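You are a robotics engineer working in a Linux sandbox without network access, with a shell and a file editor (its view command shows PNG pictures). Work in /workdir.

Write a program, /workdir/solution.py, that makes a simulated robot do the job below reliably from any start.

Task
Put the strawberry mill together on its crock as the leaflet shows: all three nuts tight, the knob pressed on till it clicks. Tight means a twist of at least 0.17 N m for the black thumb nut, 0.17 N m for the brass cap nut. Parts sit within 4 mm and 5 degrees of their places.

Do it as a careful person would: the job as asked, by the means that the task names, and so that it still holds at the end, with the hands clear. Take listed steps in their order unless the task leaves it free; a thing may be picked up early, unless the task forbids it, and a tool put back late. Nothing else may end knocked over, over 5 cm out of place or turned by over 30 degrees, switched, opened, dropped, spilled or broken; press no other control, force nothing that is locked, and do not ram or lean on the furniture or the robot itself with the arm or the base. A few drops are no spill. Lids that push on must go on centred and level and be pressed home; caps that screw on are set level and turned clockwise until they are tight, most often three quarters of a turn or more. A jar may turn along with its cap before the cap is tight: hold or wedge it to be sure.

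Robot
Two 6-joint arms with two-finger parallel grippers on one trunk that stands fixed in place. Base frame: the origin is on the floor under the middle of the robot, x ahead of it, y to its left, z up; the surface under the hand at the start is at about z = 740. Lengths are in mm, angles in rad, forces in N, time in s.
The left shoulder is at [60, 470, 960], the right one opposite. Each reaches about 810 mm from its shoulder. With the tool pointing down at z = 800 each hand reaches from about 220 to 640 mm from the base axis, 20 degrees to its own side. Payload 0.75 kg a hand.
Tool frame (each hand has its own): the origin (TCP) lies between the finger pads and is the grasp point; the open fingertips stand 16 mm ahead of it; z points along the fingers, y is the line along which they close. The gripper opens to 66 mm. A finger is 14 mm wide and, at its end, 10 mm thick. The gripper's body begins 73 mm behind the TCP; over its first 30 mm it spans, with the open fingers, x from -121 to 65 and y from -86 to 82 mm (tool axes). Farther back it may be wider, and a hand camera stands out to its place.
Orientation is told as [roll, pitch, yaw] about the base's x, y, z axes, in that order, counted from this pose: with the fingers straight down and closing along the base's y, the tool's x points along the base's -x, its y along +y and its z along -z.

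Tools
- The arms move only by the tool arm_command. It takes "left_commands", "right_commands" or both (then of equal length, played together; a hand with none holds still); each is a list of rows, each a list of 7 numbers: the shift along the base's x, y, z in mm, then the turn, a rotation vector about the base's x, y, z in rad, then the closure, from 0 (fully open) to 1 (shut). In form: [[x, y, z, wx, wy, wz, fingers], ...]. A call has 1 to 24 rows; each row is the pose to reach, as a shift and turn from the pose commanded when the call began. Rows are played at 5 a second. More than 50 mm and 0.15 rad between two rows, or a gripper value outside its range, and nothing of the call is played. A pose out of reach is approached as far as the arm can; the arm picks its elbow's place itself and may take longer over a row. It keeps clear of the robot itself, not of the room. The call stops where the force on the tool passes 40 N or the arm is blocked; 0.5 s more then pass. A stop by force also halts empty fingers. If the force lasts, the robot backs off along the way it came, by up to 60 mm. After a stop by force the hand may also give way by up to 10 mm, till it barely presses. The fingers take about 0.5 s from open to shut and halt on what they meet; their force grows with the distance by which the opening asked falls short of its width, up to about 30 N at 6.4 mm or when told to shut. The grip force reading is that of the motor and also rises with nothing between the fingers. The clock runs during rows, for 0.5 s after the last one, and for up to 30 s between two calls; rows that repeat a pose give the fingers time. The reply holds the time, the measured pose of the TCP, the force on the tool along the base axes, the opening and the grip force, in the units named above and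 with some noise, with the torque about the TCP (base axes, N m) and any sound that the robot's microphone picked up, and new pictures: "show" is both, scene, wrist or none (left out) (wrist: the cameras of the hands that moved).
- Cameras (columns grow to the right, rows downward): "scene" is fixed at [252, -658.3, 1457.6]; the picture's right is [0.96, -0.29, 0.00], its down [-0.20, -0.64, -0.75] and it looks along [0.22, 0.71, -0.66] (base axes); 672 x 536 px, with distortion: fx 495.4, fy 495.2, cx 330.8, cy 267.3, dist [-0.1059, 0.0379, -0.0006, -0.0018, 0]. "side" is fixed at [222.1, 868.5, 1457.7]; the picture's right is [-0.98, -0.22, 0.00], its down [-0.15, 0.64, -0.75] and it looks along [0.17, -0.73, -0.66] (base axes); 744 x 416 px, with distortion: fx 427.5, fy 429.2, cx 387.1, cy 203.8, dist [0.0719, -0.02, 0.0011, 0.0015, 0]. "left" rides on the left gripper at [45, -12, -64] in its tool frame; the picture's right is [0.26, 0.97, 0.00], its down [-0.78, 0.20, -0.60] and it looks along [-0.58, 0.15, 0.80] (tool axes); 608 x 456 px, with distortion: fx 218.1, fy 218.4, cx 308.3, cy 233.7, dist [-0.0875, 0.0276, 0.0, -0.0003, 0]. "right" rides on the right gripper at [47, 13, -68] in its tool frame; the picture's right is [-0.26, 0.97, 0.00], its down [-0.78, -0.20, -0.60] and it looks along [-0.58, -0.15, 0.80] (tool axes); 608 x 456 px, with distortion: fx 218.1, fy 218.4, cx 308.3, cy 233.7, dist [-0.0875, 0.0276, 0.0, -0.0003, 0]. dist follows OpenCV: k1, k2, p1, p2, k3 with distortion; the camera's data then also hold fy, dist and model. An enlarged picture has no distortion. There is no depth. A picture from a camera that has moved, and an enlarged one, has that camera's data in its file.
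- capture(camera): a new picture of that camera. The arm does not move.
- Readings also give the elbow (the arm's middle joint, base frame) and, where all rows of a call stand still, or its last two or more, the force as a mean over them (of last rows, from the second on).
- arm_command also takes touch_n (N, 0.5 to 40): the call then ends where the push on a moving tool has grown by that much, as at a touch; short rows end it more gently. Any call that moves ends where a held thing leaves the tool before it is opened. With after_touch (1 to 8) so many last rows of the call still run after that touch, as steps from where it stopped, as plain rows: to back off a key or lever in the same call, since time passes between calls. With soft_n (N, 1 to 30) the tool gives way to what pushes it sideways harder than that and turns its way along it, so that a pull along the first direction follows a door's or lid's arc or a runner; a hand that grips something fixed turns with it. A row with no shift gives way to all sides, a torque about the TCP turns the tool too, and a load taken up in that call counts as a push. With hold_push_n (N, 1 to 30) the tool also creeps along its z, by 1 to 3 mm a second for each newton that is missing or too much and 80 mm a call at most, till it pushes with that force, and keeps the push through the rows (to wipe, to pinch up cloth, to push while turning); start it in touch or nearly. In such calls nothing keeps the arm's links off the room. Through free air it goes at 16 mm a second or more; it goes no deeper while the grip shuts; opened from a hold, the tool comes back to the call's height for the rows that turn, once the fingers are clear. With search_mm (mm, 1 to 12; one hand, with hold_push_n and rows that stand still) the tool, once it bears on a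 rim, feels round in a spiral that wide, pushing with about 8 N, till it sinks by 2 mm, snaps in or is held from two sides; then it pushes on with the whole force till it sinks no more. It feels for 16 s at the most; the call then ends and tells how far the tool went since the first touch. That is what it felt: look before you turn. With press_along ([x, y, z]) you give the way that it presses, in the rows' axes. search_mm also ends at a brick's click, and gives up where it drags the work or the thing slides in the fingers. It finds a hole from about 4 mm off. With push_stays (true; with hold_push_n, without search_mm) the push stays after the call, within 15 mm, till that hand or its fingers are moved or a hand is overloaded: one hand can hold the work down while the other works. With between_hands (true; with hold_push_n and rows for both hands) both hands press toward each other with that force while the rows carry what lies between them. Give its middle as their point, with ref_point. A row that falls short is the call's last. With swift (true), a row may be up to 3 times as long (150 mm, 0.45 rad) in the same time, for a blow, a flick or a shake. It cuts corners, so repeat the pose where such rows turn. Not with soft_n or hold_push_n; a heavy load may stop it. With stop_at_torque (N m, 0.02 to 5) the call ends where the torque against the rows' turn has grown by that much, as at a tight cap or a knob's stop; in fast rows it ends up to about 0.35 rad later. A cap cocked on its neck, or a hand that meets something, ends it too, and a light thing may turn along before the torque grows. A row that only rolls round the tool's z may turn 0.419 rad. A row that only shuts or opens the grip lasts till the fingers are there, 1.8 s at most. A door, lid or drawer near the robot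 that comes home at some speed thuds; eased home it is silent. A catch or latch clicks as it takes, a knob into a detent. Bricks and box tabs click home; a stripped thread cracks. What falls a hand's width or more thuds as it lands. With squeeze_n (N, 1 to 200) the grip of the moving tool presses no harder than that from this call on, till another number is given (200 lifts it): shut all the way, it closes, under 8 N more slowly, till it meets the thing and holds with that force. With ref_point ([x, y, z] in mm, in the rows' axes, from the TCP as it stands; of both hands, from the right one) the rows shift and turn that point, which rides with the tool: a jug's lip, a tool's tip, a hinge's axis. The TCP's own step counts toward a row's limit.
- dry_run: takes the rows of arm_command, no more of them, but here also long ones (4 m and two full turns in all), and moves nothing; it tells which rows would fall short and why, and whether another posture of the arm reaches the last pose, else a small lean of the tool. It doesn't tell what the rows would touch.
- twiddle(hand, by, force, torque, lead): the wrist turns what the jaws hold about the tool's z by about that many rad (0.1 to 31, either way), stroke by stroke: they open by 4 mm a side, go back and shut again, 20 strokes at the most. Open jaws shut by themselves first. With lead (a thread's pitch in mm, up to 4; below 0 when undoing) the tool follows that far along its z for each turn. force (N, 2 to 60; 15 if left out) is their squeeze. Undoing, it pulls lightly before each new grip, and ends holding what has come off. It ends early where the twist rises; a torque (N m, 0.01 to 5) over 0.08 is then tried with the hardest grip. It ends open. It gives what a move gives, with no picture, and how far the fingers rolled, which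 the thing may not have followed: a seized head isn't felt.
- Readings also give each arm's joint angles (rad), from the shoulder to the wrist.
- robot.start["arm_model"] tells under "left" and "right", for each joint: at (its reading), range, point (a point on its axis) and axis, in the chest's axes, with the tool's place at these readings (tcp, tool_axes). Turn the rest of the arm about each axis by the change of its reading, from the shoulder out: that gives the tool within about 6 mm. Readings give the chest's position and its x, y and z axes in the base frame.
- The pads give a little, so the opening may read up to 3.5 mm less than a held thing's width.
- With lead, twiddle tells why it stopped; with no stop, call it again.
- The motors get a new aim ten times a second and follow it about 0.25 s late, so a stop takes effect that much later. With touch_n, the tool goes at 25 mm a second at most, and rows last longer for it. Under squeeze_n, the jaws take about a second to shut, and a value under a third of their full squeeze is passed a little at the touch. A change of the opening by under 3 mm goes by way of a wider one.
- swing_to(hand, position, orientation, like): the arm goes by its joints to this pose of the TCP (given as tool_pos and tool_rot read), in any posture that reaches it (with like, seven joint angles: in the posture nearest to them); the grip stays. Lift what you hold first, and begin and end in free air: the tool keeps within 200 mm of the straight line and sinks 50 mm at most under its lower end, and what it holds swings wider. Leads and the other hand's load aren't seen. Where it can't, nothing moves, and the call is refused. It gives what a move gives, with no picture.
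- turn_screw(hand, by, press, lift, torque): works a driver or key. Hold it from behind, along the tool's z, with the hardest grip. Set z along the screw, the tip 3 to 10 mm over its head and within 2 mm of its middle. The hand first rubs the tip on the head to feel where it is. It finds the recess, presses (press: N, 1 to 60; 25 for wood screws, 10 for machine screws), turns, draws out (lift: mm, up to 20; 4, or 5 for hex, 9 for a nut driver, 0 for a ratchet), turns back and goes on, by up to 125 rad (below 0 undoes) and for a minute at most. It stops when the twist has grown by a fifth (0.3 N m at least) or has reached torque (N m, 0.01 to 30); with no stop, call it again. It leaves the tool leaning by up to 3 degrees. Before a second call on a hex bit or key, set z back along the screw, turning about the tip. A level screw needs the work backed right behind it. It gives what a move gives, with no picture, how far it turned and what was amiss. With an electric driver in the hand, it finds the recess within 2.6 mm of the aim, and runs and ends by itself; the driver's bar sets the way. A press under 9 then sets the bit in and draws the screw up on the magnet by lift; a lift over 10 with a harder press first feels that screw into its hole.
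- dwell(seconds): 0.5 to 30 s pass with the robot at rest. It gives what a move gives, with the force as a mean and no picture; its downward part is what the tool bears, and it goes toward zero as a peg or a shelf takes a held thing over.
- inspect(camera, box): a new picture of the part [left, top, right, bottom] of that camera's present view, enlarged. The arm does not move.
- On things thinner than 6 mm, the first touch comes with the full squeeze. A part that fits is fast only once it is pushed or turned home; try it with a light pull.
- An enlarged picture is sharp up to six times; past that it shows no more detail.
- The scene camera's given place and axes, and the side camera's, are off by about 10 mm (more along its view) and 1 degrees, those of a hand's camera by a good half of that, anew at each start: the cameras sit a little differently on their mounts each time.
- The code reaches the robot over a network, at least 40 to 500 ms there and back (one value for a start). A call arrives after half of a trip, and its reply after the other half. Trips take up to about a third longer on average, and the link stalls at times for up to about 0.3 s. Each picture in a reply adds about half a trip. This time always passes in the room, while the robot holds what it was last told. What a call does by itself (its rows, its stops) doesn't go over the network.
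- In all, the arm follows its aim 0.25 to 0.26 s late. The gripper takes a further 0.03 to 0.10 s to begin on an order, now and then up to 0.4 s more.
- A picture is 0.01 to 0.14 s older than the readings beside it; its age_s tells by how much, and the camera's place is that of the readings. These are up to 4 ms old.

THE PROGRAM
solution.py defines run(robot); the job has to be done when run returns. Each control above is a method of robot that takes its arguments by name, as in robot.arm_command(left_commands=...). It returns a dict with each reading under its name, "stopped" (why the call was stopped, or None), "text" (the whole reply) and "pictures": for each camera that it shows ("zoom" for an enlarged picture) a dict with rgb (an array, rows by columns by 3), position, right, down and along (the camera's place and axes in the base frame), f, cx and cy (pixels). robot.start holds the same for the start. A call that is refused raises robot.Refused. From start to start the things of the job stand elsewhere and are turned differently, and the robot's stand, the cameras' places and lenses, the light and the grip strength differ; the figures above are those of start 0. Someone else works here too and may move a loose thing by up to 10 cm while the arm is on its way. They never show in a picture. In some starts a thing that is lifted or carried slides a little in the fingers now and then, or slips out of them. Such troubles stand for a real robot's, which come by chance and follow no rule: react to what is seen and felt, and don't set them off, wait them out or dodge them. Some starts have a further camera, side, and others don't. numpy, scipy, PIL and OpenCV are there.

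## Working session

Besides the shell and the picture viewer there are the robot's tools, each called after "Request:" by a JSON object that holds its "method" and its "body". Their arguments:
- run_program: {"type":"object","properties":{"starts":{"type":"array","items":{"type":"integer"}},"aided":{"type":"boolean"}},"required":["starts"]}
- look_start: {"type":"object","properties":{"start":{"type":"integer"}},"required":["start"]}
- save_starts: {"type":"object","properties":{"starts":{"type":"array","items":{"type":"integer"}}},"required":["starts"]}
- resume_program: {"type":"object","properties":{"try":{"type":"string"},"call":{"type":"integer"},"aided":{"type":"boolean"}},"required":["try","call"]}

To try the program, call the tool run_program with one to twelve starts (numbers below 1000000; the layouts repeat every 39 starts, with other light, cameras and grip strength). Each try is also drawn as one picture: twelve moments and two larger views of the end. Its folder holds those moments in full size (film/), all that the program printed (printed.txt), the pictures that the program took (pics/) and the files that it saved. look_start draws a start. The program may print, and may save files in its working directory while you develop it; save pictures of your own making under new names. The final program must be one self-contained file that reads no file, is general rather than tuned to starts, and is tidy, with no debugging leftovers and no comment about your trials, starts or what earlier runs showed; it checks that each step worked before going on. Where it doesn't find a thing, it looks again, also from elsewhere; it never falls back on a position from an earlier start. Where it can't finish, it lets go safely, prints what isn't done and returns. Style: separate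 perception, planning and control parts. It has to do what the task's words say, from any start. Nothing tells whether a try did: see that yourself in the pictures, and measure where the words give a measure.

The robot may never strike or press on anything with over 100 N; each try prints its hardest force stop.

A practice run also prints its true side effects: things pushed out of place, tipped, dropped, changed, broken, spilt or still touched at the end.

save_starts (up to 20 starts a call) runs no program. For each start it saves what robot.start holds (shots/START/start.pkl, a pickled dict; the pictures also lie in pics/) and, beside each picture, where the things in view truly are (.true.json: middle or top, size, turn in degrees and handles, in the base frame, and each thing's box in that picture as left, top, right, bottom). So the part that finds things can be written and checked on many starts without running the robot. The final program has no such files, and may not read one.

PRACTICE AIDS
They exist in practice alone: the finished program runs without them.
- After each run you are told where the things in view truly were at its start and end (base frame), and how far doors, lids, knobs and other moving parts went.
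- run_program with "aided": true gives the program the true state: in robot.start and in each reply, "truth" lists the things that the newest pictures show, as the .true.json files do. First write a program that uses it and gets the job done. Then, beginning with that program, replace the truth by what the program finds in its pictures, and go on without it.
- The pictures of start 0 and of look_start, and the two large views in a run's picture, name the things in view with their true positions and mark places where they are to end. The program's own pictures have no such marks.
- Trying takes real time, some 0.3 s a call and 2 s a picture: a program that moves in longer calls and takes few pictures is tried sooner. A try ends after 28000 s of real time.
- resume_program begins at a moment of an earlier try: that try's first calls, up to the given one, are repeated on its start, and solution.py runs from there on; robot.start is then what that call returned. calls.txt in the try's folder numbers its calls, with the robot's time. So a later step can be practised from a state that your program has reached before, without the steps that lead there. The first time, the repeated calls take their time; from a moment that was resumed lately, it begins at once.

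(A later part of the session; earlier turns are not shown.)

```bash
cd /workdir; cat src/00_head.py src/10_shape.py src/15_parts.py
```

```text
"""Assemble the strawberry mill on its crock.

The file has five parts: geometry, the parts' shapes, perception, control and
planning, followed by the job itself.  Lengths are in mm, angles in rad.  A pose
is a 4 x 4 matrix; a part's frame has its origin in the middle of its underside
and z up.
"""
import copy
import itertools

import cv2
import numpy as np
from scipy import ndimage
from scipy.spatial import ConvexHull, cKDTree
from scipy.spatial.transform import Rotation

# =============================================================================
# Geometry
# =============================================================================

DEG = np.pi / 180
UP = np.array([0.0, 0.0, 1.0])
FINGERS_DOWN = np.diag([-1.0, 1.0, -1.0])


def unit(v):
    v = np.asarray(v, float)
    return v / np.maximum(np.linalg.norm(v, axis=-1, keepdims=True), 1e-9)


def norm(v):
    return float(np.linalg.norm(v))


def wrap(angle, period=2 * np.pi):
    return (angle + period / 2) % period - period / 2


def turn(vector):
    """Rotation matrix of a rotation vector."""
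    return cv2.Rodrigues(np.asarray(vector, float))[0]


def turn_of(matrix):
    """Rotation vector of a rotation matrix."""
    return Rotation.from_matrix(matrix[:3, :3]).as_rotvec()


def about_z(angle):
    return turn([0, 0, angle])


def turn_between(a, b):
    """The smallest rotation that takes direction a to direction b."""
    a, b = unit(a), unit(b)
    axis = np.cross(a, b)
    return turn(unit(axis) * np.arctan2(norm(axis), a @ b))


def pose(position=(0, 0, 0), rotation=None):
    result = np.eye(4)
    result[:3, 3] = position
    if rotation is not None:
        result[:3, :3] = rotation
    return result


def standing(x, y, z, yaw=0.0):
    return pose((x, y, z), about_z(yaw))


def inverse(frame):
    return pose(-frame[:3, :3].T @ frame[:3, 3], frame[:3, :3].T)


def carry(frame, points):
    """Points given in a frame, expressed in that frame's parent."""
    return np.asarray(points, float) @ frame[:3, :3].T + frame[:3, 3]


def shifted(frame, by):
    return pose(frame[:3, 3] + by, frame[:3, :3])


def turned_about(frame, point, rotation):
    return pose(point + rotation @ (frame[:3, 3] - point), rotation @ frame[:3, :3])


def move_about(centre, vector):
    """The move made of a shift and a turn about centre."""
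    rotation = turn(vector[3:])
    return pose(centre + vector[:3] - rotation @ centre, rotation)


def difference(frame, goal, centre):
    """The shift and the turn about centre that take a frame to its goal."""
    move = goal @ inverse(frame)
    return np.r_[carry(move, centre) - centre, turn_of(move)]


def yaw_of(frame):
    return float(np.arctan2(frame[1, 0], frame[0, 0]))


def tilt_of(frame):
    return float(np.arccos(np.clip(frame[2, 2], -1, 1)))


def heading(angle):
    return np.array([np.cos(angle), np.sin(angle), 0.0])


def bearing(vector):
    return float(np.arctan2(vector[1], vector[0]))


def skew(v):
    return np.array([[0, -v[2], v[1]], [v[2], 0, -v[0]], [-v[1], v[0], 0]])


# =============================================================================
# The parts' shapes
# =============================================================================

# A cue tells how the colour changes from a face across its edge, as a direction
# in (brightness, red over blue, red over green).  Its negative suits a hole.
CUES = np.array([(0, 0, 0), (0, 1, 0), (0, 0, -1), (0, -1, 0), (1, 0, 0), (-1, 0, 0)], float)
PLAIN, COOL, RED, WARM, DARK, BRIGHT = range(6)
SKIN = 0.3


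def cue_vectors(cues):
    cues = np.asarray(cues).astype(int)
    return CUES[np.abs(cues)] * np.sign(cues)[..., None]


class Shape:
    """A rigid body as the cameras see it: edges, round walls and solid matter.

    An edge sample is a row of point, tangent, weight and cue; outlines run anticlockwise.
    """

    def __init__(self, spacing, period=0.0):
        self.spacing = spacing
        self.period = period    # the turn after which it looks the same; 0 if it is round
        self.edges = np.zeros((0, 8))
        self.walls = []
        self.solids = []
        self._grid = self._surface = None

    @property
    def middle(self):
        return np.r_[np.mean([self.edges[:, 0].min(), self.edges[:, 0].max()]).round(), 0, self.edges[:, 2].mean()]

    def _line(self, a, b, weight, cue, least=1):
        count = max(least, round(norm(b - a) / self.spacing))
        along = (np.arange(count)[:, None] + 0.5) / count
        return np.c_[a + along * (b - a), np.tile([*unit(b - a), weight, cue], (count, 1))]

    def ring(self, radius, z, cue=PLAIN, weight=1.0, at=(0, 0), skip=None):
        """A level circular edge; skip(x, y) marks stretches where there is none."""
        count = max(20, int(2 * np.pi * round(radius) / self.spacing))
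        a = (np.arange(count) + 0.5) * 2 * np.pi / count
        x, y, one = at[0] + radius * np.cos(a), at[1] + radius * np.sin(a), np.ones(count)
        rows = np.c_[x, y, z * one, -np.sin(a), np.cos(a), 0 * one, weight * one, cue * one]
        self.edges = np.vstack([self.edges, rows if skip is None else rows[~skip(x, y)]])

    def path(self, corners, cue=PLAIN, weight=1.0):
        """Straight edges through the given corners."""
        corners = np.asarray(corners, float)
        self.edges = np.vstack([self.edges] + [self._line(a, b, weight, cue) for a, b in zip(corners, corners[1:])])

    def outline(self, corners, z, cue=PLAIN, weight=1.0, closed=True):
        self.path([(x, y, z) for x, y in list(corners) + list(corners[:closed])], cue, weight)

    def wall(self, r0, z0, r1, z1, cue=PLAIN, weight=1.0, at=(0, 0)):
        """A round wall, whose outline depends on the viewpoint."""
        self.walls.append((np.array(at, float), r0, z0, r1, z1, weight, cue))

    def lathe(self, profile, at=(0, 0)):
        """Solid matter: a polygon of (radius, z) turned about an upright axis."""
        profile = np.array(profile, float)
        reach = profile[:, 0].max()
        low = (at[0] - reach, at[1] - reach, profile[:, 1].min())
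        high = (at[0] + reach, at[1] + reach, profile[:, 1].max())
        mirrored = np.where(profile[:, :1] == 0, profile - (2, 0), profile)
        self.solids.append((low, high, lambda x, y, z: within(mirrored, np.hypot(x - at[0], y - at[1]), z)))

    def rod(self, radius, z0, z1, at=(0, 0)):
        self.lathe([(0, z0), (radius, z0), (radius, z1), (0, z1)], at)

    def prism(self, corners, z0, z1, holes=()):
        """Solid matter: a polygon raised from z0 to z1, less round holes (x, y, radius)."""
        corners = np.array(corners, float)

        def inside(x, y, z):
            solid = within(corners, x, y) & (z > z0 + SKIN) & (z < z1 - SKIN)
            for hx, hy, radius in holes:
                solid &= np.hypot(x - hx, y - hy) > radius + SKIN
            return solid
        self.solids.append(((*corners.min(0), z0), (*corners.max(0), z1), inside))

    def hull(self, corners):
        """Solid matter: the convex hull of some corners."""
        corners = np.array(corners, float)
        faces = ConvexHull(corners).equations

        def inside(x, y, z):
            return np.all([a * x + b * y + c * z + d < -SKIN for a, b, c, d in faces], axis=0)
        self.solids.append((corners.min(0), corners.max(0), inside))

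    def pin(self, radius, z0, z1, chamfer, weight=1.0, at=(0, 0)):
        """An upright round pin with a chamfered end."""
        self.wall(radius, z0, radius, z1 - chamfer, PLAIN, weight, at)
        self.ring(radius, z1 - chamfer, PLAIN, weight * 0.6, at)
        self.ring(radius - chamfer, z1, PLAIN, weight * 0.6, at)
        self.rod(radius, z0, z1 - chamfer / 2, at)

    def edges_from(self, eye):
        """All edge samples, with the outlines of round walls as seen from eye."""
        rows = [self.edges]
        for at, r0, z0, r1, z1, weight, cue in self.walls:
            away = eye[:2] - at
            cosine = (r0 + (r1 - r0) * (eye[2] - z0) / (z1 - z0)) / max(norm(away), 1e-6)
            for side in (1, -1) if abs(cosine) < 0.9 else ():
                out = heading(bearing(away) + side * np.arccos(cosine))
                rows.append(self._line((*at, z0) + r0 * out, (*at, z1) + r1 * out, weight, cue * side, 3))
        return np.vstack(rows)

    def grid(self):
        """The solid matter as (lowest corner, cell size, boolean cells)."""
        if self._grid is None:
            low = np.min([s[0] for s in self.solids], axis=0) - 2
            high = np.max([s[1] for s in self.solids], axis=0) + 2
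            cell = 0.5 if np.prod(high - low) < 6e5 else 1.0 if np.prod(high - low) < 5e6 else 4.0
            low, high = low - cell, high + cell
            axes = [np.arange(a, b, cell) + cell / 2 for a, b in zip(low, high)]
            cells = np.zeros([len(a) for a in axes], bool)
            for a, b, inside in self.solids:
                span = [slice(*np.searchsorted(axis, (u, v))) for axis, u, v in zip(axes, a, b)]
                cells[tuple(span)] |= inside(*np.meshgrid(*[x[s] for x, s in zip(axes, span)], indexing='ij'))
            self._grid = low, cell, cells
        return self._grid

    def surface(self):
        """A search tree of points that cover the surface."""
        if self._surface is None:
            low, cell, cells = self.grid()
            index = np.argwhere(cells & ~ndimage.binary_erosion(cells))
            self._surface = cKDTree(low + cell * (index[np.unique(index // 2 @ (1e8, 1e4, 1), return_index=True)[1]] + 0.5))
        return self._surface

    def cloud(self, spacing):
        points = self.surface().data
        return points[np.unique(np.floor(points / spacing) @ (1e8, 1e4, 1), return_index=True)[1]]

    def contains(self, points):
        low, cell, cells = self.grid()
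        index = np.clip(((points - low) / cell).astype(int), 0, np.array(cells.shape) - 1)
        return cells[index[..., 0], index[..., 1], index[..., 2]]

    def hides(self, points, eye):
        """Which of the points this body hides from eye (all in its own frame)."""
        low, cell, cells = self.grid()
        high = low + cell * np.array(cells.shape)
        ray = unit(eye - points)
        ray[np.abs(ray) < 1e-6] = 1e-6
        a, b = (low - points) / ray, (high - points) / ray
        enter = np.maximum(np.minimum(a, b).max(1), 1.2)
        leave = np.minimum(np.maximum(a, b).min(1), np.linalg.norm(eye - points, axis=1))
        crossing = np.flatnonzero(leave > enter)
        hidden = np.zeros(len(points), bool)
        if len(crossing):
            enter, leave = enter[crossing, None], leave[crossing, None]
            steps = enter + (leave - enter) * np.linspace(0, 1, int((leave - enter).max() / cell / 1.3) + 2)
            hidden[crossing] = self.contains(points[crossing, None] + steps[..., None] * ray[crossing, None]).any(1)
        return hidden


def within(polygon, x, y):
    """Which points lie inside a polygon by more than the skin's depth."""
    scale = 10
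    low = polygon.min(0) - 1
    size = ((polygon.max(0) + 1 - low) * scale).astype(int)
    mask = np.zeros(size[::-1], np.uint8)
    cv2.fillPoly(mask, [np.round((polygon - low) * scale).astype(np.int32)], 1)
    deep = cv2.distanceTransform(mask, cv2.DIST_L2, 3) > SKIN * scale
    column = np.clip(((x - low[0]) * scale).astype(int), 0, size[0] - 1)
    row = np.clip(((y - low[1]) * scale).astype(int), 0, size[1] - 1)
    return deep[row, column]


def rectangle(x0, x1, y0, y1):
    return [(x0, y0), (x1, y0), (x1, y1), (x0, y1)]


def arc(radius, start, end, count, at=(0, 0)):
    return [(at[0] + radius * np.cos(a), at[1] + radius * np.sin(a)) for a in np.linspace(start, end, count)]


def hexagon(across_flats, phase=0.0):
    return arc(across_flats / np.sqrt(3), phase, phase + 300 * DEG, 6)


def crock_shape():
    s = Shape(1.5, np.pi)
    s.ring(69, 105, COOL, skip=lambda x, y: abs(y) < 22)
    s.ring(62.8, 105, -BRIGHT)
    s.wall(69, 8, 69, 100, weight=0.5)
    s.lathe([(0, 0), (63, 0), (69, 6), (69, 105), (65.9, 106), (62.8, 105), (62.8, 6), (0, 6)])
    ridge = [(14.35, 106), (17.35, 110.6), (21.9, 110.5)]
    for k in (1, -1):
        s.path([(k * 101.9, -k * 19, 102.8), (k * 101.9, k * 19, 102.8)], COOL, 2)
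        s.prism(rectangle(k * 64, k * 101.5, -20.6, 20.6), 94, 104.5)
        for j in (1, -1):
            for y, z in ridge:
                s.path([(k * 76.5, j * y, z), (k * 99.5, j * y, z)], weight=2)
            for x in (76, 99.9):
                s.path([(k * x, j * y, z) for y, z in ridge], weight=2)
            s.hull([(k * x, j * y, z) for x in (76, 99.9) for y, z in ridge + [(14.5, 104), (19, 104)]])
    return s


def hopper_shape():
    s = Shape(1.5, np.pi)
    s.ring(68, 49, COOL, skip=lambda x, y: abs(y) < 15)
    s.ring(57.7, 49, -COOL)
    s.ring(46.65, 2.9, COOL)
    s.ring(36.8, 2.9, -COOL)
    s.ring(68, 45.2, weight=0.3, skip=lambda x, y: abs(y) < 15)
    s.lathe([(36.8, 0), (48.7, 0), (60.5, 45.2), (68, 45.2), (68, 49), (57.7, 49), (46.65, 2.9), (36.8, 2.9)])
    for k in (1, -1):
        s.outline([(k * 66.5, -k * 13.3), (k * 99.8, -k * 13.3), (k * 99.8, k * 13.3), (k * 66.5, k * 13.3)],
                  48.6, COOL, closed=False)
        s.prism(rectangle(k * 63, k * 99.8, -13.3, 13.3), 45.2, 48.6)
        s.pin(2.9, 48.6, 62.8, 0.9, at=(k * STUD_X, 0))
    return s


def sieve_shape():
    s = Shape(0.8)
    s.ring(44, 3, COOL)
    s.ring(44, 0, weight=0.3)
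    s.rod(44, 0, 3)
    s.pin(5.5, 3, 21, 2.0)
    return s


def paddle_shape():
    s = Shape(0.7, np.pi)
    s.ring(10.3, 24)
    s.wall(10.3, 6, 10.3, 24, weight=0.5)
    s.rod(10.3, 0, 24)
    s.wall(6, 24, 6, 52)
    s.ring(6, 52, weight=0.5)
    s.rod(6, 0, 52)
    corners = hexagon(9.6, -30 * DEG)
    s.outline(corners, 60)
    s.prism(corners, 51, 60)
    for x, y in corners:
        s.path([(x, y, 52), (x, y, 60)])
    s.pin(2.85, 60, 67, 0.8)
    for start in (0, np.pi):
        rim = np.c_[arc(42, start, start + 120.5 * DEG, 13), np.linspace(3, 19, 13)]
        hub = rim * (0.25, 0.25, 1)
        s.path([hub[0], *rim, hub[-1]], DARK)
        for k in range(0, 12, 2):
            patch = np.vstack([rim[k:k + 3], hub[k:k + 3]])
            s.hull(np.vstack([patch - (0, 0, 0.5), patch - (0, 0, 3)]))
    return s


def bar_shape():
    s = Shape(1.0, np.pi)
    corners = rectangle(-100, 100, -13, 13)
    holes = [(0, 0, 6.3), (STUD_X, 0, 3.5), (-STUD_X, 0, 3.5)]
    s.outline(corners, 6, RED)
    s.outline(corners, 0, RED, 0.5)
    for x, y, radius in holes:
        s.ring(radius, 6, -RED, at=(x, y))
    s.prism(corners, 0, 6, holes)
    return s


def nut_shape():
    s = Shape(0.5)
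    s.ring(12.0, 14, COOL)
    s.ring(3.25, 14, DARK)
    s.wall(12.4, 4.4, 12.4, 13.5, DARK)
    s.ring(12.4, 4.4, DARK, 0.5)
    s.lathe([(0, 0), (8, 0), (8, 4.4), (12.4, 4.4), (12.4, 14), (0, 14)])
    return s


def drum_shape(radius, height, cue):
    """A plain upright cylinder with a chamfered top."""
    s = Shape(0.5)
    s.ring(radius - 1.2, height)
    s.ring(radius, height - 1.2, cue, 0.6)
    s.wall(radius, 0.5, radius, height - 1.2, cue)
    s.ring(radius, 0.5, cue, 0.5)
    s.lathe([(0, 0), (radius, 0), (radius, height - 1.2), (radius - 1.2, height), (0, height)])
    return s


def crank_shape():
    """The origin lies in the hexagon hole, and x points to the pin."""
    s = Shape(0.6, 2 * np.pi)
    half = arc(7.9, 0, 88.6 * DEG, 5, (56.3, 1.1)) + arc(5.1, 88.6 * DEG, np.pi, 5, (-5.75, 5.4))
    corners = half + [(x, -y) for x, y in half[::-1]]
    s.outline(corners, 7.6, COOL)
    s.outline(corners, 0, weight=0.3)
    s.outline(hexagon(10.05, 30 * DEG), 7.6, -COOL)
    s.prism(corners, 0, 7.6, [(0, 0, 5.2)])
    s.pin(3.9, 7.6, 26, 1.4, at=(CRANK_ARM, 0))
    return s


def peg_shape(radius, height, chamfer):
    s = Shape(0.25)
    s.pin(radius, 0, height, chamfer)
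    return s


def tray_shape(rests):
    """A tray, with x along its long side; rests holds the wooden pieces on it as (outline, height)."""
    s = Shape(3.0, 2 * np.pi)
    s.prism(rectangle(-160, 160, -120, 120), 0, 4)
    for k in (1, -1):
        s.prism(rectangle(k * 153, k * 160, -120, 120), 0, 17)
        s.prism(rectangle(-160, 160, k * 113, k * 120), 0, 17)
    for corners, height in rests:
        s.prism(corners, 0, height)
    return s


def leaflet_shape():
    """The board that leans back; the origin is the middle of its foot."""
    s = Shape(3.0, 2 * np.pi)
    s.hull([(x, y, z) for x, z in ((0, 0), (195, 0), (195, 268), (0, 6)) for y in (-215, 215)])
    return s


def finger_shape(side):
    """One finger of the shut gripper, in the tool's frame; side is the sign of its y."""
    front, rear, outer = (8.35, 0, 16), (-1.55, 0, 16), (8.35, 1.6, 16)
    front_root, rear_root, outer_root = (18.3, 5.3, -35), (-22.4, 5.75, -45), (18.7, 23.9, -35)
    mirror = np.array([1, side, 1.0])
    s = Shape(0.8)
    s.path(np.array([front, rear]) * mirror, weight=3)
    for a, b, share in ((rear, rear_root, 0.7), (outer, outer_root, 0.6)):
        s.path(np.array([a, a + share * np.subtract(b, a)]) * mirror)
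    s.hull(np.array([front, rear, outer, (-1.55, 1.6, 16), front_root, rear_root, outer_root, (-22.4, 26, -45),
                     (21, 7, -44), (21, 26, -44), (18, 7, -60), (18, 26, -60), (-22, 7, -60), (-22, 26, -60)]) * mirror)
    return s


STUD_X = 86.2
CRANK_ARM = 54.3
SHAPES = dict(crock=crock_shape(), hopper=hopper_shape(), sieve=sieve_shape(), paddle=paddle_shape(),
              bar=bar_shape(), nut=nut_shape(), crank=crank_shape(),
              cap=drum_shape(11.5, 17, WARM), knob=drum_shape(11, 34, RED))
SHAPES.update({'left tray': tray_shape([(rectangle(-90, -80, -65, -55), 20)]),
               'right tray': tray_shape([(rectangle(x - 5, x + 5, 0, 100), 16) for x in (-50, 50)]
                                        + [(rectangle(x - 5, x + 5, -85, -35), 16) for x in (65, 95)]),
               'leaflet': leaflet_shape(), 'second nut': SHAPES['nut']})
SHAPES.update({'stud': peg_shape(2.9, 8.2, 0.9), 'thread': peg_shape(2.85, 7.4, 0.8), 'crank pin': peg_shape(3.9, 18.4, 1.4)})
FINGERS = {side: finger_shape(side) for side in (1, -1)}


def fingers_at(tool, gap):
    return [Body(shape, tool @ pose((0, side * gap / 2, 0))) for side, shape in FINGERS.items()]
```

```bash
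cd /workdir; cat src/20_fit.py
```

```text
# =============================================================================
# Perception
# =============================================================================

class Picture:
    """One camera picture, with the pose at which the camera is taken to be."""

    def __init__(self, data, frame=None):
        self.rgb = np.asarray(data['rgb'])
        self.height, self.width = self.rgb.shape[:2]
        self.focal = np.array([data['f'], data.get('fy', data['f'])], float)
        self.centre = np.array([data['cx'], data['cy']], float)
        self.distortion = np.array(data['dist'], float) if 'dist' in data else None
        axes = np.column_stack([data['right'], data['down'], data['along']])
        self.told = pose(data['position'], Rotation.from_matrix(axes).as_matrix())
        self.frame = self.told if frame is None else frame
        self._tones = {}

    @property
    def eye(self):
        return self.frame[:3, 3]

    def project(self, points):
        """Pixels of points; those behind the camera land far outside the picture."""
        local = (np.asarray(points, float) - self.eye) @ self.frame[:3, :3]
        depth = local[..., 2]
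        x, y = local[..., 0] / np.maximum(depth, 1e-3), local[..., 1] / np.maximum(depth, 1e-3)
        if self.distortion is not None:
            k1, k2, p1, p2 = self.distortion[:4]
            r2 = np.minimum(x * x + y * y, 4.0)
            gain = 1 + k1 * r2 + k2 * r2 * r2
            x, y = (x * gain + 2 * p1 * x * y + p2 * (r2 + 2 * x * x),
                    y * gain + p1 * (r2 + 2 * y * y) + 2 * p2 * x * y)
        pixels = np.stack([x, y], -1) * self.focal + self.centre
        return np.where(depth[..., None] > 1, np.clip(pixels, -1e4, 1e4), -1e4)

    def rays(self, pixels):
        flat = (np.asarray(pixels, float).reshape(-1, 1, 2) - self.centre) / self.focal
        if self.distortion is not None:
            flat = cv2.undistortPointsIter(flat, np.eye(3), self.distortion, None, None,
                                           (cv2.TERM_CRITERIA_COUNT, 30, 0))
        flat = flat.reshape(-1, 2)
        return unit(np.c_[flat, np.ones(len(flat))] @ self.frame[:3, :3].T)

    def shows(self, pixels, margin=2):
        return ((pixels >= margin) & (pixels <= (self.width - 1 - margin, self.height - 1 - margin))).all(-1)

    def pixels_per_mm(self, point):
        return self.focal[0] / max((point - self.eye) @ self.frame[:3, 2], 20.0)

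    def tones(self, blur):
        """Brightness and two colour contrasts, on a scale that is fair to dark things."""
        if blur not in self._tones:
            r, g, b = cv2.split(np.log(cv2.GaussianBlur(self.rgb.astype(np.float32), (0, 0), blur) + 30))
            self._tones[blur] = cv2.merge([(r + g + b) / 3, 0.9 * (r - b), 0.9 * (r - g)])
        return self._tones[blur]

    def sample(self, image, pixels):
        pixels = pixels.astype(np.float32)
        return cv2.remap(image, pixels[..., 0], pixels[..., 1], cv2.INTER_LINEAR, borderMode=cv2.BORDER_REPLICATE)


class Body:
    """A shape at a pose."""

    def __init__(self, shape, frame):
        self.shape, self.frame = shape, frame

    def hides(self, points, eye):
        back = inverse(self.frame)
        return self.shape.hides(carry(back, points), carry(back, eye))

    def distances(self, points, most):
        """How far the points are from the surface, up to a limit."""
        tree, local = self.shape.surface(), carry(inverse(self.frame), points)
        near = np.all((local > tree.mins - most) & (local < tree.maxes + most), axis=1)
        found = np.full(len(points), float(most))
        found[near] = np.minimum(tree.query(local[near], distance_upper_bound=most)[0], most)
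        return found

    def moved(self, move):
        return Body(self.shape, move @ self.frame)

    @property
    def middle(self):
        return carry(self.frame, self.shape.middle)


def visible_edges(picture, bodies, blockers=(), limit=500):
    """Samples of the bodies' edges that the picture should show."""
    found = []
    for body in bodies:
        rows = body.shape.edges_from(carry(inverse(body.frame), picture.eye))
        found.append(np.c_[carry(body.frame, rows[:, :3]), rows[:, 3:6] @ body.frame[:3, :3].T, rows[:, 6:]])
    found = np.vstack(found)
    found = found[picture.shows(picture.project(found[:, :3]), 3)]
    found = found[np.abs(np.sum(unit(found[:, :3] - picture.eye) * found[:, 3:6], 1)) < 0.97]
    found = thinned(found, 2 * limit)
    for body in [*blockers, *bodies]:
        found = found[~body.hides(found[:, :3], picture.eye)]
    return thinned(found, limit)


def thinned(rows, limit):
    return rows if len(rows) <= limit else rows[np.linspace(0, len(rows) - 1, limit).astype(int)]


def pixel_normals(picture, edges):
    pixels = picture.project(edges[:, :3])
    along = unit(picture.project(edges[:, :3] + 0.1 * edges[:, 3:6]) - pixels)
    return pixels, np.c_[-along[:, 1], along[:, 0]]


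EDGE_HALF = 0.035


def agreement(change, cues):
    """1 where a change of colour goes the cue's way, 0 where it goes against it."""
    return np.clip(0.6 + np.sum(change * cues, -1) / 0.06, 0, 1) + 0.3 * ~np.any(cues, axis=-1)


def edges_across(picture, pixels, normals, cues, reach, blur, most=6):
    """Edges met along each normal: their offsets in pixels and their clearness from 0 to 1."""
    step = max(0.5, blur / 2)
    count = int(reach / step) + 3
    offsets = np.arange(-count, count + 1) * step
    line = pixels[:, None] + offsets[None, :, None] * normals[:, None]
    aside = np.c_[normals[:, 1], -normals[:, 0]][:, None] * 1.6 * blur
    left, middle, right = (picture.sample(picture.tones(blur), line + k * aside) for k in (-1, 0, 1))
    change = np.gradient((left + middle + right) / 3, step, axis=1) * blur * 2.5
    slope = np.linalg.norm(change, axis=2)
    askew = np.linalg.norm(right - left, axis=2) / 3.2 * 2.5
    a, b, c = slope[:, :-2], slope[:, 1:-1], slope[:, 2:]
    strength = np.maximum(b - 1.5 * askew[:, 1:-1], 0)
    clearness = strength ** 2 / (strength ** 2 + EDGE_HALF ** 2) * (0.7 + 0.3 * strength / (strength + 0.2))
    clearness *= agreement(change[:, 1:-1], cue_vectors(cues)[:, None])
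    clearness *= (b >= a) & (b > c) & picture.shows(line[:, 1:-1], 1)
    place = offsets[1:-1] + step * 0.5 * (a - c) / np.minimum(a - 2 * b + c, -1e-9) * (clearness > 0)
    best = np.argsort(-clearness, axis=1)[:, :most]
    return np.take_along_axis(place, best, 1), np.take_along_axis(clearness, best, 1)


class EdgeEvidence:
    """The edges found in one picture near the predicted edges of some bodies."""

    def __init__(self, picture, bodies, blockers, centre, reach_mm, limit):
        edges = visible_edges(picture, bodies, blockers, limit)
        self.points, self.weights, self.count = edges[:, :3], edges[:, 6], len(edges)
        if self.count < 8:
            return
        depth = np.maximum((self.points - picture.eye) @ picture.frame[:3, 2], 20)
        self.scale = picture.focal[0] / depth
        reach = float(np.clip(reach_mm * np.median(self.scale), 3, 60))
        blur = 0.8 if reach < 9 else 1.3 if reach < 22 else 2.2
        pixels, normals = pixel_normals(picture, edges)
        self.offsets, self.clearness = edges_across(picture, pixels, normals, edges[:, 7], reach, blur)
        gradient = np.column_stack([np.sum((picture.project(self.points + 0.05 * axis) - pixels) * normals, 1) / 0.05
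                                    for axis in np.eye(3)])
        self.jacobian = np.c_[gradient, np.cross(self.points - centre, gradient)]

    def pull(self, move, spread_mm):
        """For a trial move: each sample's miss in pixels, its support and its spread in pixels."""
        spread = np.maximum(spread_mm * self.scale, 0.7)
        miss = self.offsets - (self.jacobian @ move)[:, None]
        near = self.clearness * np.exp(-0.5 * (miss / spread[:, None]) ** 2)
        total = near.sum(1)
        return (near * miss).sum(1) / (total + 1e-9), near.max(1), spread


class Fit:
    """The outcome of fitting: the move that was found and how well the edges agree."""

    def __init__(self, move, score, count, information, centre):
        self.move, self.score, self.count = move, score, count
        self.information, self.centre = information, centre


def refine(views, bodies, centre, prior, reach, finest=0.15, limit=400, start=None):
    """Move the bodies together till their edges lie on the pictures' edges.

    views holds (picture, blocking bodies); prior is the 6 x 6 information matrix
    of the move, a shift and a turn about centre.
    """
    total = np.zeros(6) if start is None else np.array(start, float)
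    reaches = [reach]
    while reaches[-1] > 5 * finest:
        reaches.append(reaches[-1] / 2.2)
    score, count, information = 0.0, 0, prior
    for reach in reaches + reaches[-1:]:
        move = move_about(centre, total)
        moved = [b.moved(move) for b in bodies]
        evidence = [EdgeEvidence(p, moved, blockers, centre + total[:3], reach, limit) for p, blockers in views]
        evidence = [e for e in evidence if e.count >= 8]
        if not evidence:
            return Fit(move, 0.0, 0, 0 * prior, centre)
        step = np.zeros(6)
        for spread in np.geomspace(reach / 2, max(reach / 4.5, finest), 7):
            information, push = prior.copy(), -prior @ (total + step)
            for e in evidence:
                miss, support, pixels = e.pull(step, spread)
                weight = e.weights * support / (support + 0.15) / pixels ** 2 * min(1.0, 80 / e.count)
                information += e.jacobian.T @ (e.jacobian * weight[:, None])
                push += e.jacobian.T @ (weight * miss)
            step += np.linalg.solve(information, push)
        total = np.r_[total[:3] + step[:3], turn_of(turn(step[3:]) @ turn(total[3:]))]
        count = sum(e.count for e in evidence)
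        score = (sum(e.weights @ e.pull(step, 1.5 * finest)[1] for e in evidence)
                 / sum(e.weights.sum() for e in evidence))
    return Fit(move_about(centre, total), float(score), count, information - prior, centre + total[:3])


def loosely(shift, tilt, yaw=None, axis=UP):
    """Information matrix for a move of about this shift, tilt of the axis and turn about it."""
    along = np.outer(axis, axis)
    information = np.zeros((6, 6))
    information[:3, :3] = np.diag(np.ones(3) / np.square(shift))
    information[3:, 3:] = (np.eye(3) - along) / tilt ** 2 + along / (yaw or tilt) ** 2
    return information


class EdgeMaps:
    """How well each pixel of a shrunk picture suits an edge of a given cue and direction."""

    def __init__(self, picture, shrink, span):
        tones = picture.tones(0.8)
        if shrink > 1:
            tones = cv2.resize(tones, None, fx=1 / shrink, fy=1 / shrink, interpolation=cv2.INTER_AREA)
        self.gx, self.gy = (cv2.Sobel(tones, cv2.CV_32F, *order) / 4 for order in ((1, 0), (0, 1)))
        xx, yy, xy = (self.gx * self.gx).sum(2), (self.gy * self.gy).sum(2), (self.gx * self.gy).sum(2)
        energy = np.hypot(xx - yy, 2 * xy)
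        self.angle = 0.5 * np.arctan2(2 * xy, xx - yy)
        self.clearness = energy / (energy + (2.2 * EDGE_HALF) ** 2)
        self.span, self.made = span, {}

    def windows(self, cue, direction):
        """Indexed by row and column, the square of the map around that pixel."""
        key = (abs(cue), (direction + 8 * (cue < 0)) % (16 if cue else 8))
        if key not in self.made:
            angle = key[1] * np.pi / 8
            match = self.clearness * np.exp(-0.5 * (wrap(self.angle - angle, np.pi) / (14 * DEG)) ** 2)
            match = match * agreement(self.gx * np.cos(angle) + self.gy * np.sin(angle), CUES[key[0]])
            wide = cv2.dilate(match.astype(np.float32), np.ones((3, 3), np.uint8))
            wide = cv2.GaussianBlur(wide, (0, 0), 1.0) - cv2.blur(wide, (21, 21)) * 0.5
            self.made[key] = np.lib.stride_tricks.sliding_window_view(
                np.pad(wide, (self.span, self.span + 2)), (2 * self.span + 1,) * 2)
        return self.made[key]


def spaced(limit, step, period=None):
    """Values from -limit to limit, or right round if that covers the period."""
    if period and 2 * limit >= period:
        count = int(np.ceil(period / step))
        return wrap(np.arange(count) * period / count, period)
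    count = int(limit / step + 0.6)
    return np.arange(-count, count + 1) * step


class Doubt:
    """How far a thing may be from where it is expected: across and along the view, tilted and turned."""

    def __init__(self, shift, depth=3.0, tilt=0.4 * DEG, yaw=3 * DEG):
        self.shift, self.depth, self.tilt, self.yaw = shift, depth, tilt, yaw


def trial_moves(picture, bodies, blockers, centre, doubt, size, grain):
    """The turns and depths worth trying, each with the edges that would then be seen."""
    axis, sight = bodies[0].frame[:3, 2], centre - picture.eye
    step = 2.5 * grain / size
    tilts = [(a, b, 0) for a, b in itertools.product(spaced(doubt.tilt, 2 * step), repeat=2)
             if np.hypot(a, b) < doubt.tilt + step]
    shown, edges = None, None
    for yaw in spaced(doubt.yaw, step, bodies[0].shape.period) if bodies[0].shape.period else [0]:
        if shown is None or abs(yaw - shown) > 12 * DEG:
            shown, move = yaw, move_about(centre, np.r_[0, 0, 0, axis * yaw])
            edges = visible_edges(picture, [b.moved(move) for b in bodies], blockers, 140)
        for tilt, depth in itertools.product(tilts, spaced(doubt.depth, step * norm(sight))):
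            lean = move_about(centre, np.r_[unit(sight) * depth, bodies[0].frame[:3, :3] @ tilt])
            rest = lean @ move_about(centre, np.r_[0, 0, 0, axis * (yaw - shown)])
            if len(edges) >= 12:
                yield rest @ move, np.c_[carry(rest, edges[:, :3]), edges[:, 3:6] @ rest[:3, :3].T, edges[:, 6:]]


def search(picture, trials, centre, reach, grain, keep):
    """Slide each trial's edges across the picture; give the moves that match best."""
    shrink = max(1, int(grain * picture.pixels_per_mm(centre)))
    span = int(np.ceil(reach * picture.pixels_per_mm(centre) / shrink))
    maps = EdgeMaps(picture, shrink, span)
    middle, found = picture.project(centre), []
    for move, edges in trials:
        pixels, normals = pixel_normals(picture, edges)
        directions = np.round(np.arctan2(normals[:, 1], normals[:, 0]) / (np.pi / 8)).astype(int)
        scores = np.zeros((2 * span + 1,) * 2, np.float32)
        for k in np.flatnonzero(picture.shows(pixels)):
            column, row = ((pixels[k] + 0.5) / shrink).astype(int)
            scores += np.float32(edges[k, 6]) * maps.windows(int(edges[k, 7]), directions[k])[row, column]
        scores /= edges[:, 6].sum()
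        peaks = np.argwhere(scores == cv2.dilate(scores, np.ones((5, 5), np.uint8)))
        found += [(scores[v, u], u, v, move) for v, u in peaks[np.argsort(-scores[tuple(peaks.T)])[:2]]]
    moves = []
    for _, u, v, move in sorted(found, key=lambda f: -f[0])[:keep]:
        ray = picture.rays(middle + shrink * np.array([u - span, v - span]))[0]
        moves.append(turned_about(move, picture.eye, turn_between(centre - picture.eye, ray)))
    return moves


def locate(picture, bodies, blockers, doubt, keep=4):
    """Find some bodies, as one rigid whole, near where they are expected."""
    points = np.vstack([carry(b.frame, b.shape.edges[:, :3]) for b in bodies])
    shown = points[picture.shows(picture.project(points))]
    axis = bodies[0].frame[:3, 2]
    centre = bodies[0].middle
    if doubt.yaw < 10 * DEG and bodies[0].shape.period and len(shown):
        centre = shown.mean(0)
    best = Fit(np.eye(4), 0.0, 0, np.zeros((6, 6)), centre)
    if len(shown) < 12 or not picture.shows(picture.project(centre), -picture.width):
        return best
    size = np.sqrt(np.mean(np.sum((shown - centre) ** 2, 1))) * 1.2
    pixel = 1 / picture.pixels_per_mm(centre)
    grain = max(np.clip(size / 45, 0.4, 1.6), pixel, doubt.shift / 40)
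    prior = loosely(max(doubt.shift, doubt.depth), doubt.tilt / 2, doubt.yaw / 2, axis)
    trials = trial_moves(picture, bodies, blockers, centre, doubt, size, grain)
    for move in search(picture, trials, centre, doubt.shift, grain, keep):
        start = np.r_[carry(move, centre) - centre, turn_of(move)]
        if doubt.yaw > 10 * DEG or doubt.tilt > 10 * DEG:
            lead = move_about(centre, np.r_[0, 0, 0, start[3:] if doubt.tilt > 10 * DEG else axis * (start[3:] @ axis)])
            start = difference(lead, move, centre)
        else:
            lead = np.eye(4)
        fit = refine([(picture, blockers)], [b.moved(lead) for b in bodies], centre, prior,
                     2.5 * grain, max(0.12, 0.4 * pixel), start=start)
        fit.move = fit.move @ lead
        best = max(best, fit, key=lambda f: f.score)
    return best
```

```bash
cd /workdir; cat src/30_kinematics.py src/32_calibrate.py
```

```text
WRIST_TO_TCP = 200.0
ARM_STRETCH = 596.0     # the most that is asked between shoulder and wrist


class Chain:
    """An arm's six joints, as the robot describes them."""

    def __init__(self, model, chest):
        self.used = [i for i, axis in enumerate(model['axis']) if norm(axis) > 0.5]
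        self.axes = unit(np.array(model['axis'])[self.used]) @ chest[:3, :3].T
        self.points = carry(chest, np.array(model['point'])[self.used])
        self.rest = np.array(model['at'])[self.used]
        self.limits = np.array(model['range'])[self.used]
        self.tool = chest @ pose(model['tcp'], Rotation.from_matrix(np.transpose(model['tool_axes'])).as_matrix())
        self.shoulder = self.points[1]

    def forward(self, joints):
        """The tool's pose, and each joint's axis and a point on it."""
        rotation, shift, axes, points = np.eye(3), np.zeros(3), [], []
        for axis, point, angle in zip(self.axes, self.points, joints - self.rest):
            axes.append(rotation @ axis)
            points.append(rotation @ point + shift)
            rotation = rotation @ turn(axis * angle)
            shift = points[-1] - rotation @ point
        return pose(shift, rotation) @ self.tool, np.array(axes), np.array(points)

    def jacobian(self, joints, centre):
        _, axes, points = self.forward(joints)
        return np.c_[np.cross(axes, centre - points), axes].T

    def solve(self, goal, joints):
        """The joint angles near the given ones that put the tool at goal, or None."""
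        for _ in range(30):
            tool, axes, points = self.forward(joints)
            error = difference(tool, goal, tool[:3, 3])
            if norm(error * (1, 1, 1, 200, 200, 200)) < 0.01:
                return joints
            step = np.linalg.lstsq(np.c_[np.cross(axes, tool[:3, 3] - points), axes].T, error, rcond=1e-7)[0]
            joints = joints + step * min(1.0, 0.4 / np.abs(step).max())
        return None

    def posture(self, goal):
        """Joint angles for a tool pose with the elbow up and the wrist bent down, or None."""
        wrist = goal[:3, 3] - WRIST_TO_TCP * goal[:3, 2] - self.shoulder
        if norm(wrist) > ARM_STRETCH or norm(wrist[:2]) < 120:
            return None
        bend = 2 * np.arccos(norm(wrist) / 606)
        rise = np.arcsin(wrist[2] / norm(wrist))
        joints = np.array([bearing(wrist) * self.axes[0, 2], 1.375 - rise - bend / 2, 0.196 + bend, 0, 1, 0])
        tool, axes, _ = self.forward(joints)
        forearm = axes[3] * np.sign(axes[3] @ wrist)
        joints[4] = np.arccos(np.clip(forearm @ goal[:3, 2], -1, 1))
        joints[3] = turn_of(turn_between(axes[4], np.cross(forearm, goal[:3, 2]))) @ axes[3]
        tool, axes, _ = self.forward(joints)
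        joints[5] = turn_of(goal @ inverse(tool)) @ axes[5]
        joints = self.solve(goal, joints)
        if joints is None or joints[4] < 0.3 or abs(joints[3]) > 2.0:
            return None
        return joints if np.all((joints > self.limits[:, 0] + 0.1) & (joints < self.limits[:, 1] - 0.1)) else None


class Calibration:
    """Where an arm's tool and camera truly are when its motors report a pose.

    The errors are: offset and sag of each joint, the camera's place on its
    mount (shift and turn, in the tool's axes) and the shift of the arm's foot.
    """
    OFFSET, SAG, MOUNT, FOOT = slice(0, 6), slice(6, 12), slice(12, 18), slice(18, 21)
    SPREAD = np.r_[np.array([1, 1, 1, 3, 3, 3, 0.01, 0.5, 0.5, 2, 2, 0.01]) * DEG,
                   12, 12, 12, [0.5 * DEG] * 3, 4, 4, 4]

    def __init__(self, chain):
        self.chain = chain
        self.errors = np.zeros(len(self.SPREAD))
        self.expected, self.firmness = self.errors.copy(), np.diag(self.SPREAD ** -2)
        self.told_mounts = []

    def note_mount(self, read_tool, told_camera):
        self.told_mounts.append(inverse(read_tool) @ told_camera)
        mounts = np.array(self.told_mounts)
        self.told_mount = pose(mounts[:, :3, 3].mean(0), Rotation.from_matrix(mounts[:, :3, :3]).mean().as_matrix())

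    @property
    def mount(self):
        """The camera's pose in the tool's frame."""
        return move_about(self.told_mount[:3, 3], self.errors[self.MOUNT]) @ self.told_mount

    def loads(self, joints):
        """How hard the hand's weight bears on each joint, about 1 at the most."""
        tool, axes, points = self.chain.forward(joints)
        return np.sum(np.cross(tool[:3, 3] - 120 * tool[:3, 2] - points, -UP) * axes, 1) / (500, 500, 300, 200, 200, 200)

    def bend(self, joints):
        return self.errors[self.OFFSET] + self.errors[self.SAG] * self.loads(joints)

    def tool(self, joints):
        return shifted(self.chain.forward(joints + self.bend(joints))[0], self.errors[self.FOOT])

    def joints_for(self, tool, near=None):
        """The joint readings at which the tool truly has this pose, or None."""
        goal = shifted(tool, -self.errors[self.FOOT])
        joints = self.chain.posture(goal) if near is None else self.chain.solve(goal, near)
        return None if joints is None else joints - self.bend(joints)

    def sensitivity(self, joints, centre):
        """How a thing seen at centre seems to move with each of the errors."""
        tool = self.tool(joints)
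        axes, eye = tool[:3, :3], carry(tool, self.mount[:3, 3])
        jacobian = self.chain.jacobian(joints + self.bend(joints), centre - self.errors[self.FOOT])
        return np.hstack([jacobian, jacobian * self.loads(joints), np.vstack([axes, 0 * axes]),
                          np.vstack([-skew(centre - eye) @ axes, axes]), np.eye(6, 3)])


def find_mount(calibration, pictures, gap):
    """Tell from the open fingers, dark in every picture, where the camera sits on the hand."""
    picture = copy.copy(pictures[0])
    lightest = np.max([cv2.cvtColor(p.rgb, cv2.COLOR_RGB2GRAY) for p in pictures], axis=0)
    dark = (lightest < 0.45 * np.median(lightest[:picture.height // 3])).astype(np.uint8)
    distance = np.minimum(cv2.distanceTransform(dark, cv2.DIST_L2, 3) + cv2.distanceTransform(1 - dark, cv2.DIST_L2, 3), 12)
    fingers = fingers_at(np.eye(4), gap)
    outline = np.vstack([carry(f.frame, f.shape.edges[::3, :3]) for f in fingers])
    picture.frame = calibration.told_mount
    best = np.zeros(3)
    for limit, step in ((27, 3), (3, 1)):
        shifts = best + np.array(list(itertools.product(spaced(limit, step), repeat=3)))
        best = shifts[np.argmin(picture.sample(distance, picture.project(outline - shifts[:, None])).mean(1))]
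    views = []
    for picture in map(copy.copy, pictures):
        picture.frame = shifted(calibration.told_mount, best)
        views.append((picture, ()))
    fit = refine(views, fingers, views[0][0].eye, loosely(5, 0.5 * DEG), 1.5, 0.12)
    if fit.score < 0.25:
        return False
    mount = inverse(fit.move) @ views[0][0].frame
    part = calibration.MOUNT
    firmness = blurred(fit.information, 0.25, 0.1 * DEG)
    measured = difference(calibration.told_mount, mount, calibration.told_mount[:3, 3])
    calibration.firmness[part, part] = np.diag(calibration.SPREAD[part] ** -2) + firmness
    calibration.expected[part] = np.linalg.solve(calibration.firmness[part, part], firmness @ measured)
    calibration.errors = calibration.expected.copy()
    return True


def blurred(information, shift, angle):
    """Information after some further noise is added."""
    noise = np.diag([shift ** 2] * 3 + [angle ** 2] * 3)
    return np.linalg.solve(np.eye(6) + information @ noise, information)


class Sighting:
    """A level thing at rest, as one picture from a hand's camera showed it."""

    def __init__(self, calibration, picture, name, frame, fit):
        self.calibration, self.joints, self.name = calibration, picture.joints, name
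        self.seen = inverse(picture.frame) @ frame
        self.centre = carry(inverse(frame), fit.centre)
        self.information = blurred(fit.information / 3, 0.25, 0.1 * DEG)
        self.misfit = 0.0

    @property
    def frame(self):
        return self.calibration.tool(self.joints) @ self.calibration.mount @ self.seen


def adjust(sightings, heights):
    """Fit the arms' errors so that all sightings of a thing agree; give the things' poses."""
    calibrations = list({id(s.calibration): s.calibration for s in sightings}.values())
    things = {s.name: standing(*s.frame[:2, 3], heights[s.name], yaw_of(s.frame)) for s in sightings}
    width = len(Calibration.SPREAD)
    columns = {key: slice(width * k, width * (k + 1)) for k, key in enumerate(calibrations)}
    first = width * len(calibrations)
    columns.update({name: slice(first + 4 * k, first + 4 * k + 4) for k, name in enumerate(things)})
    count = first + 4 * len(things)
    for tolerance in (1e4, 1e3, 100, 30, 20, 20, 20):
        information, push = np.eye(count) * 1e-9, np.zeros(count)
        for c in calibrations:
            information[columns[c], columns[c]] += c.firmness
            push[columns[c]] += c.firmness @ (c.expected - c.errors)
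        for name, frame in things.items():
            height = columns[name].start + 2
            information[height, height] += 1.0
            push[height] += heights[name] - frame[2, 3]
        for s in sightings:
            frame, thing = s.frame, things[s.name]
            if frame[:3, 0] @ thing[:3, 0] < 0:
                thing = thing @ standing(0, 0, 0, np.pi)
            centre = carry(frame, s.centre)
            miss = difference(frame, thing, centre)
            jacobian = np.zeros((6, count))
            jacobian[:, columns[s.calibration]] = s.calibration.sensitivity(s.joints, centre)
            jacobian[:, columns[s.name]] = -np.c_[np.eye(6, 3), np.r_[np.cross(UP, centre - thing[:3, 3]), UP]]
            s.misfit = float(miss @ s.information @ miss)
            weighted = jacobian.T @ s.information / (1 + s.misfit / tolerance)
            information += weighted @ jacobian
            push += weighted @ miss
        step = np.linalg.solve(information, push)
        for c in calibrations:
            c.errors = c.errors + step[columns[c]]
        for name, frame in things.items():
            x, y, z, yaw = step[columns[name]]
            things[name] = pose(frame[:3, 3] + (x, y, z), about_z(yaw) @ frame[:3, :3])
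    return things
```

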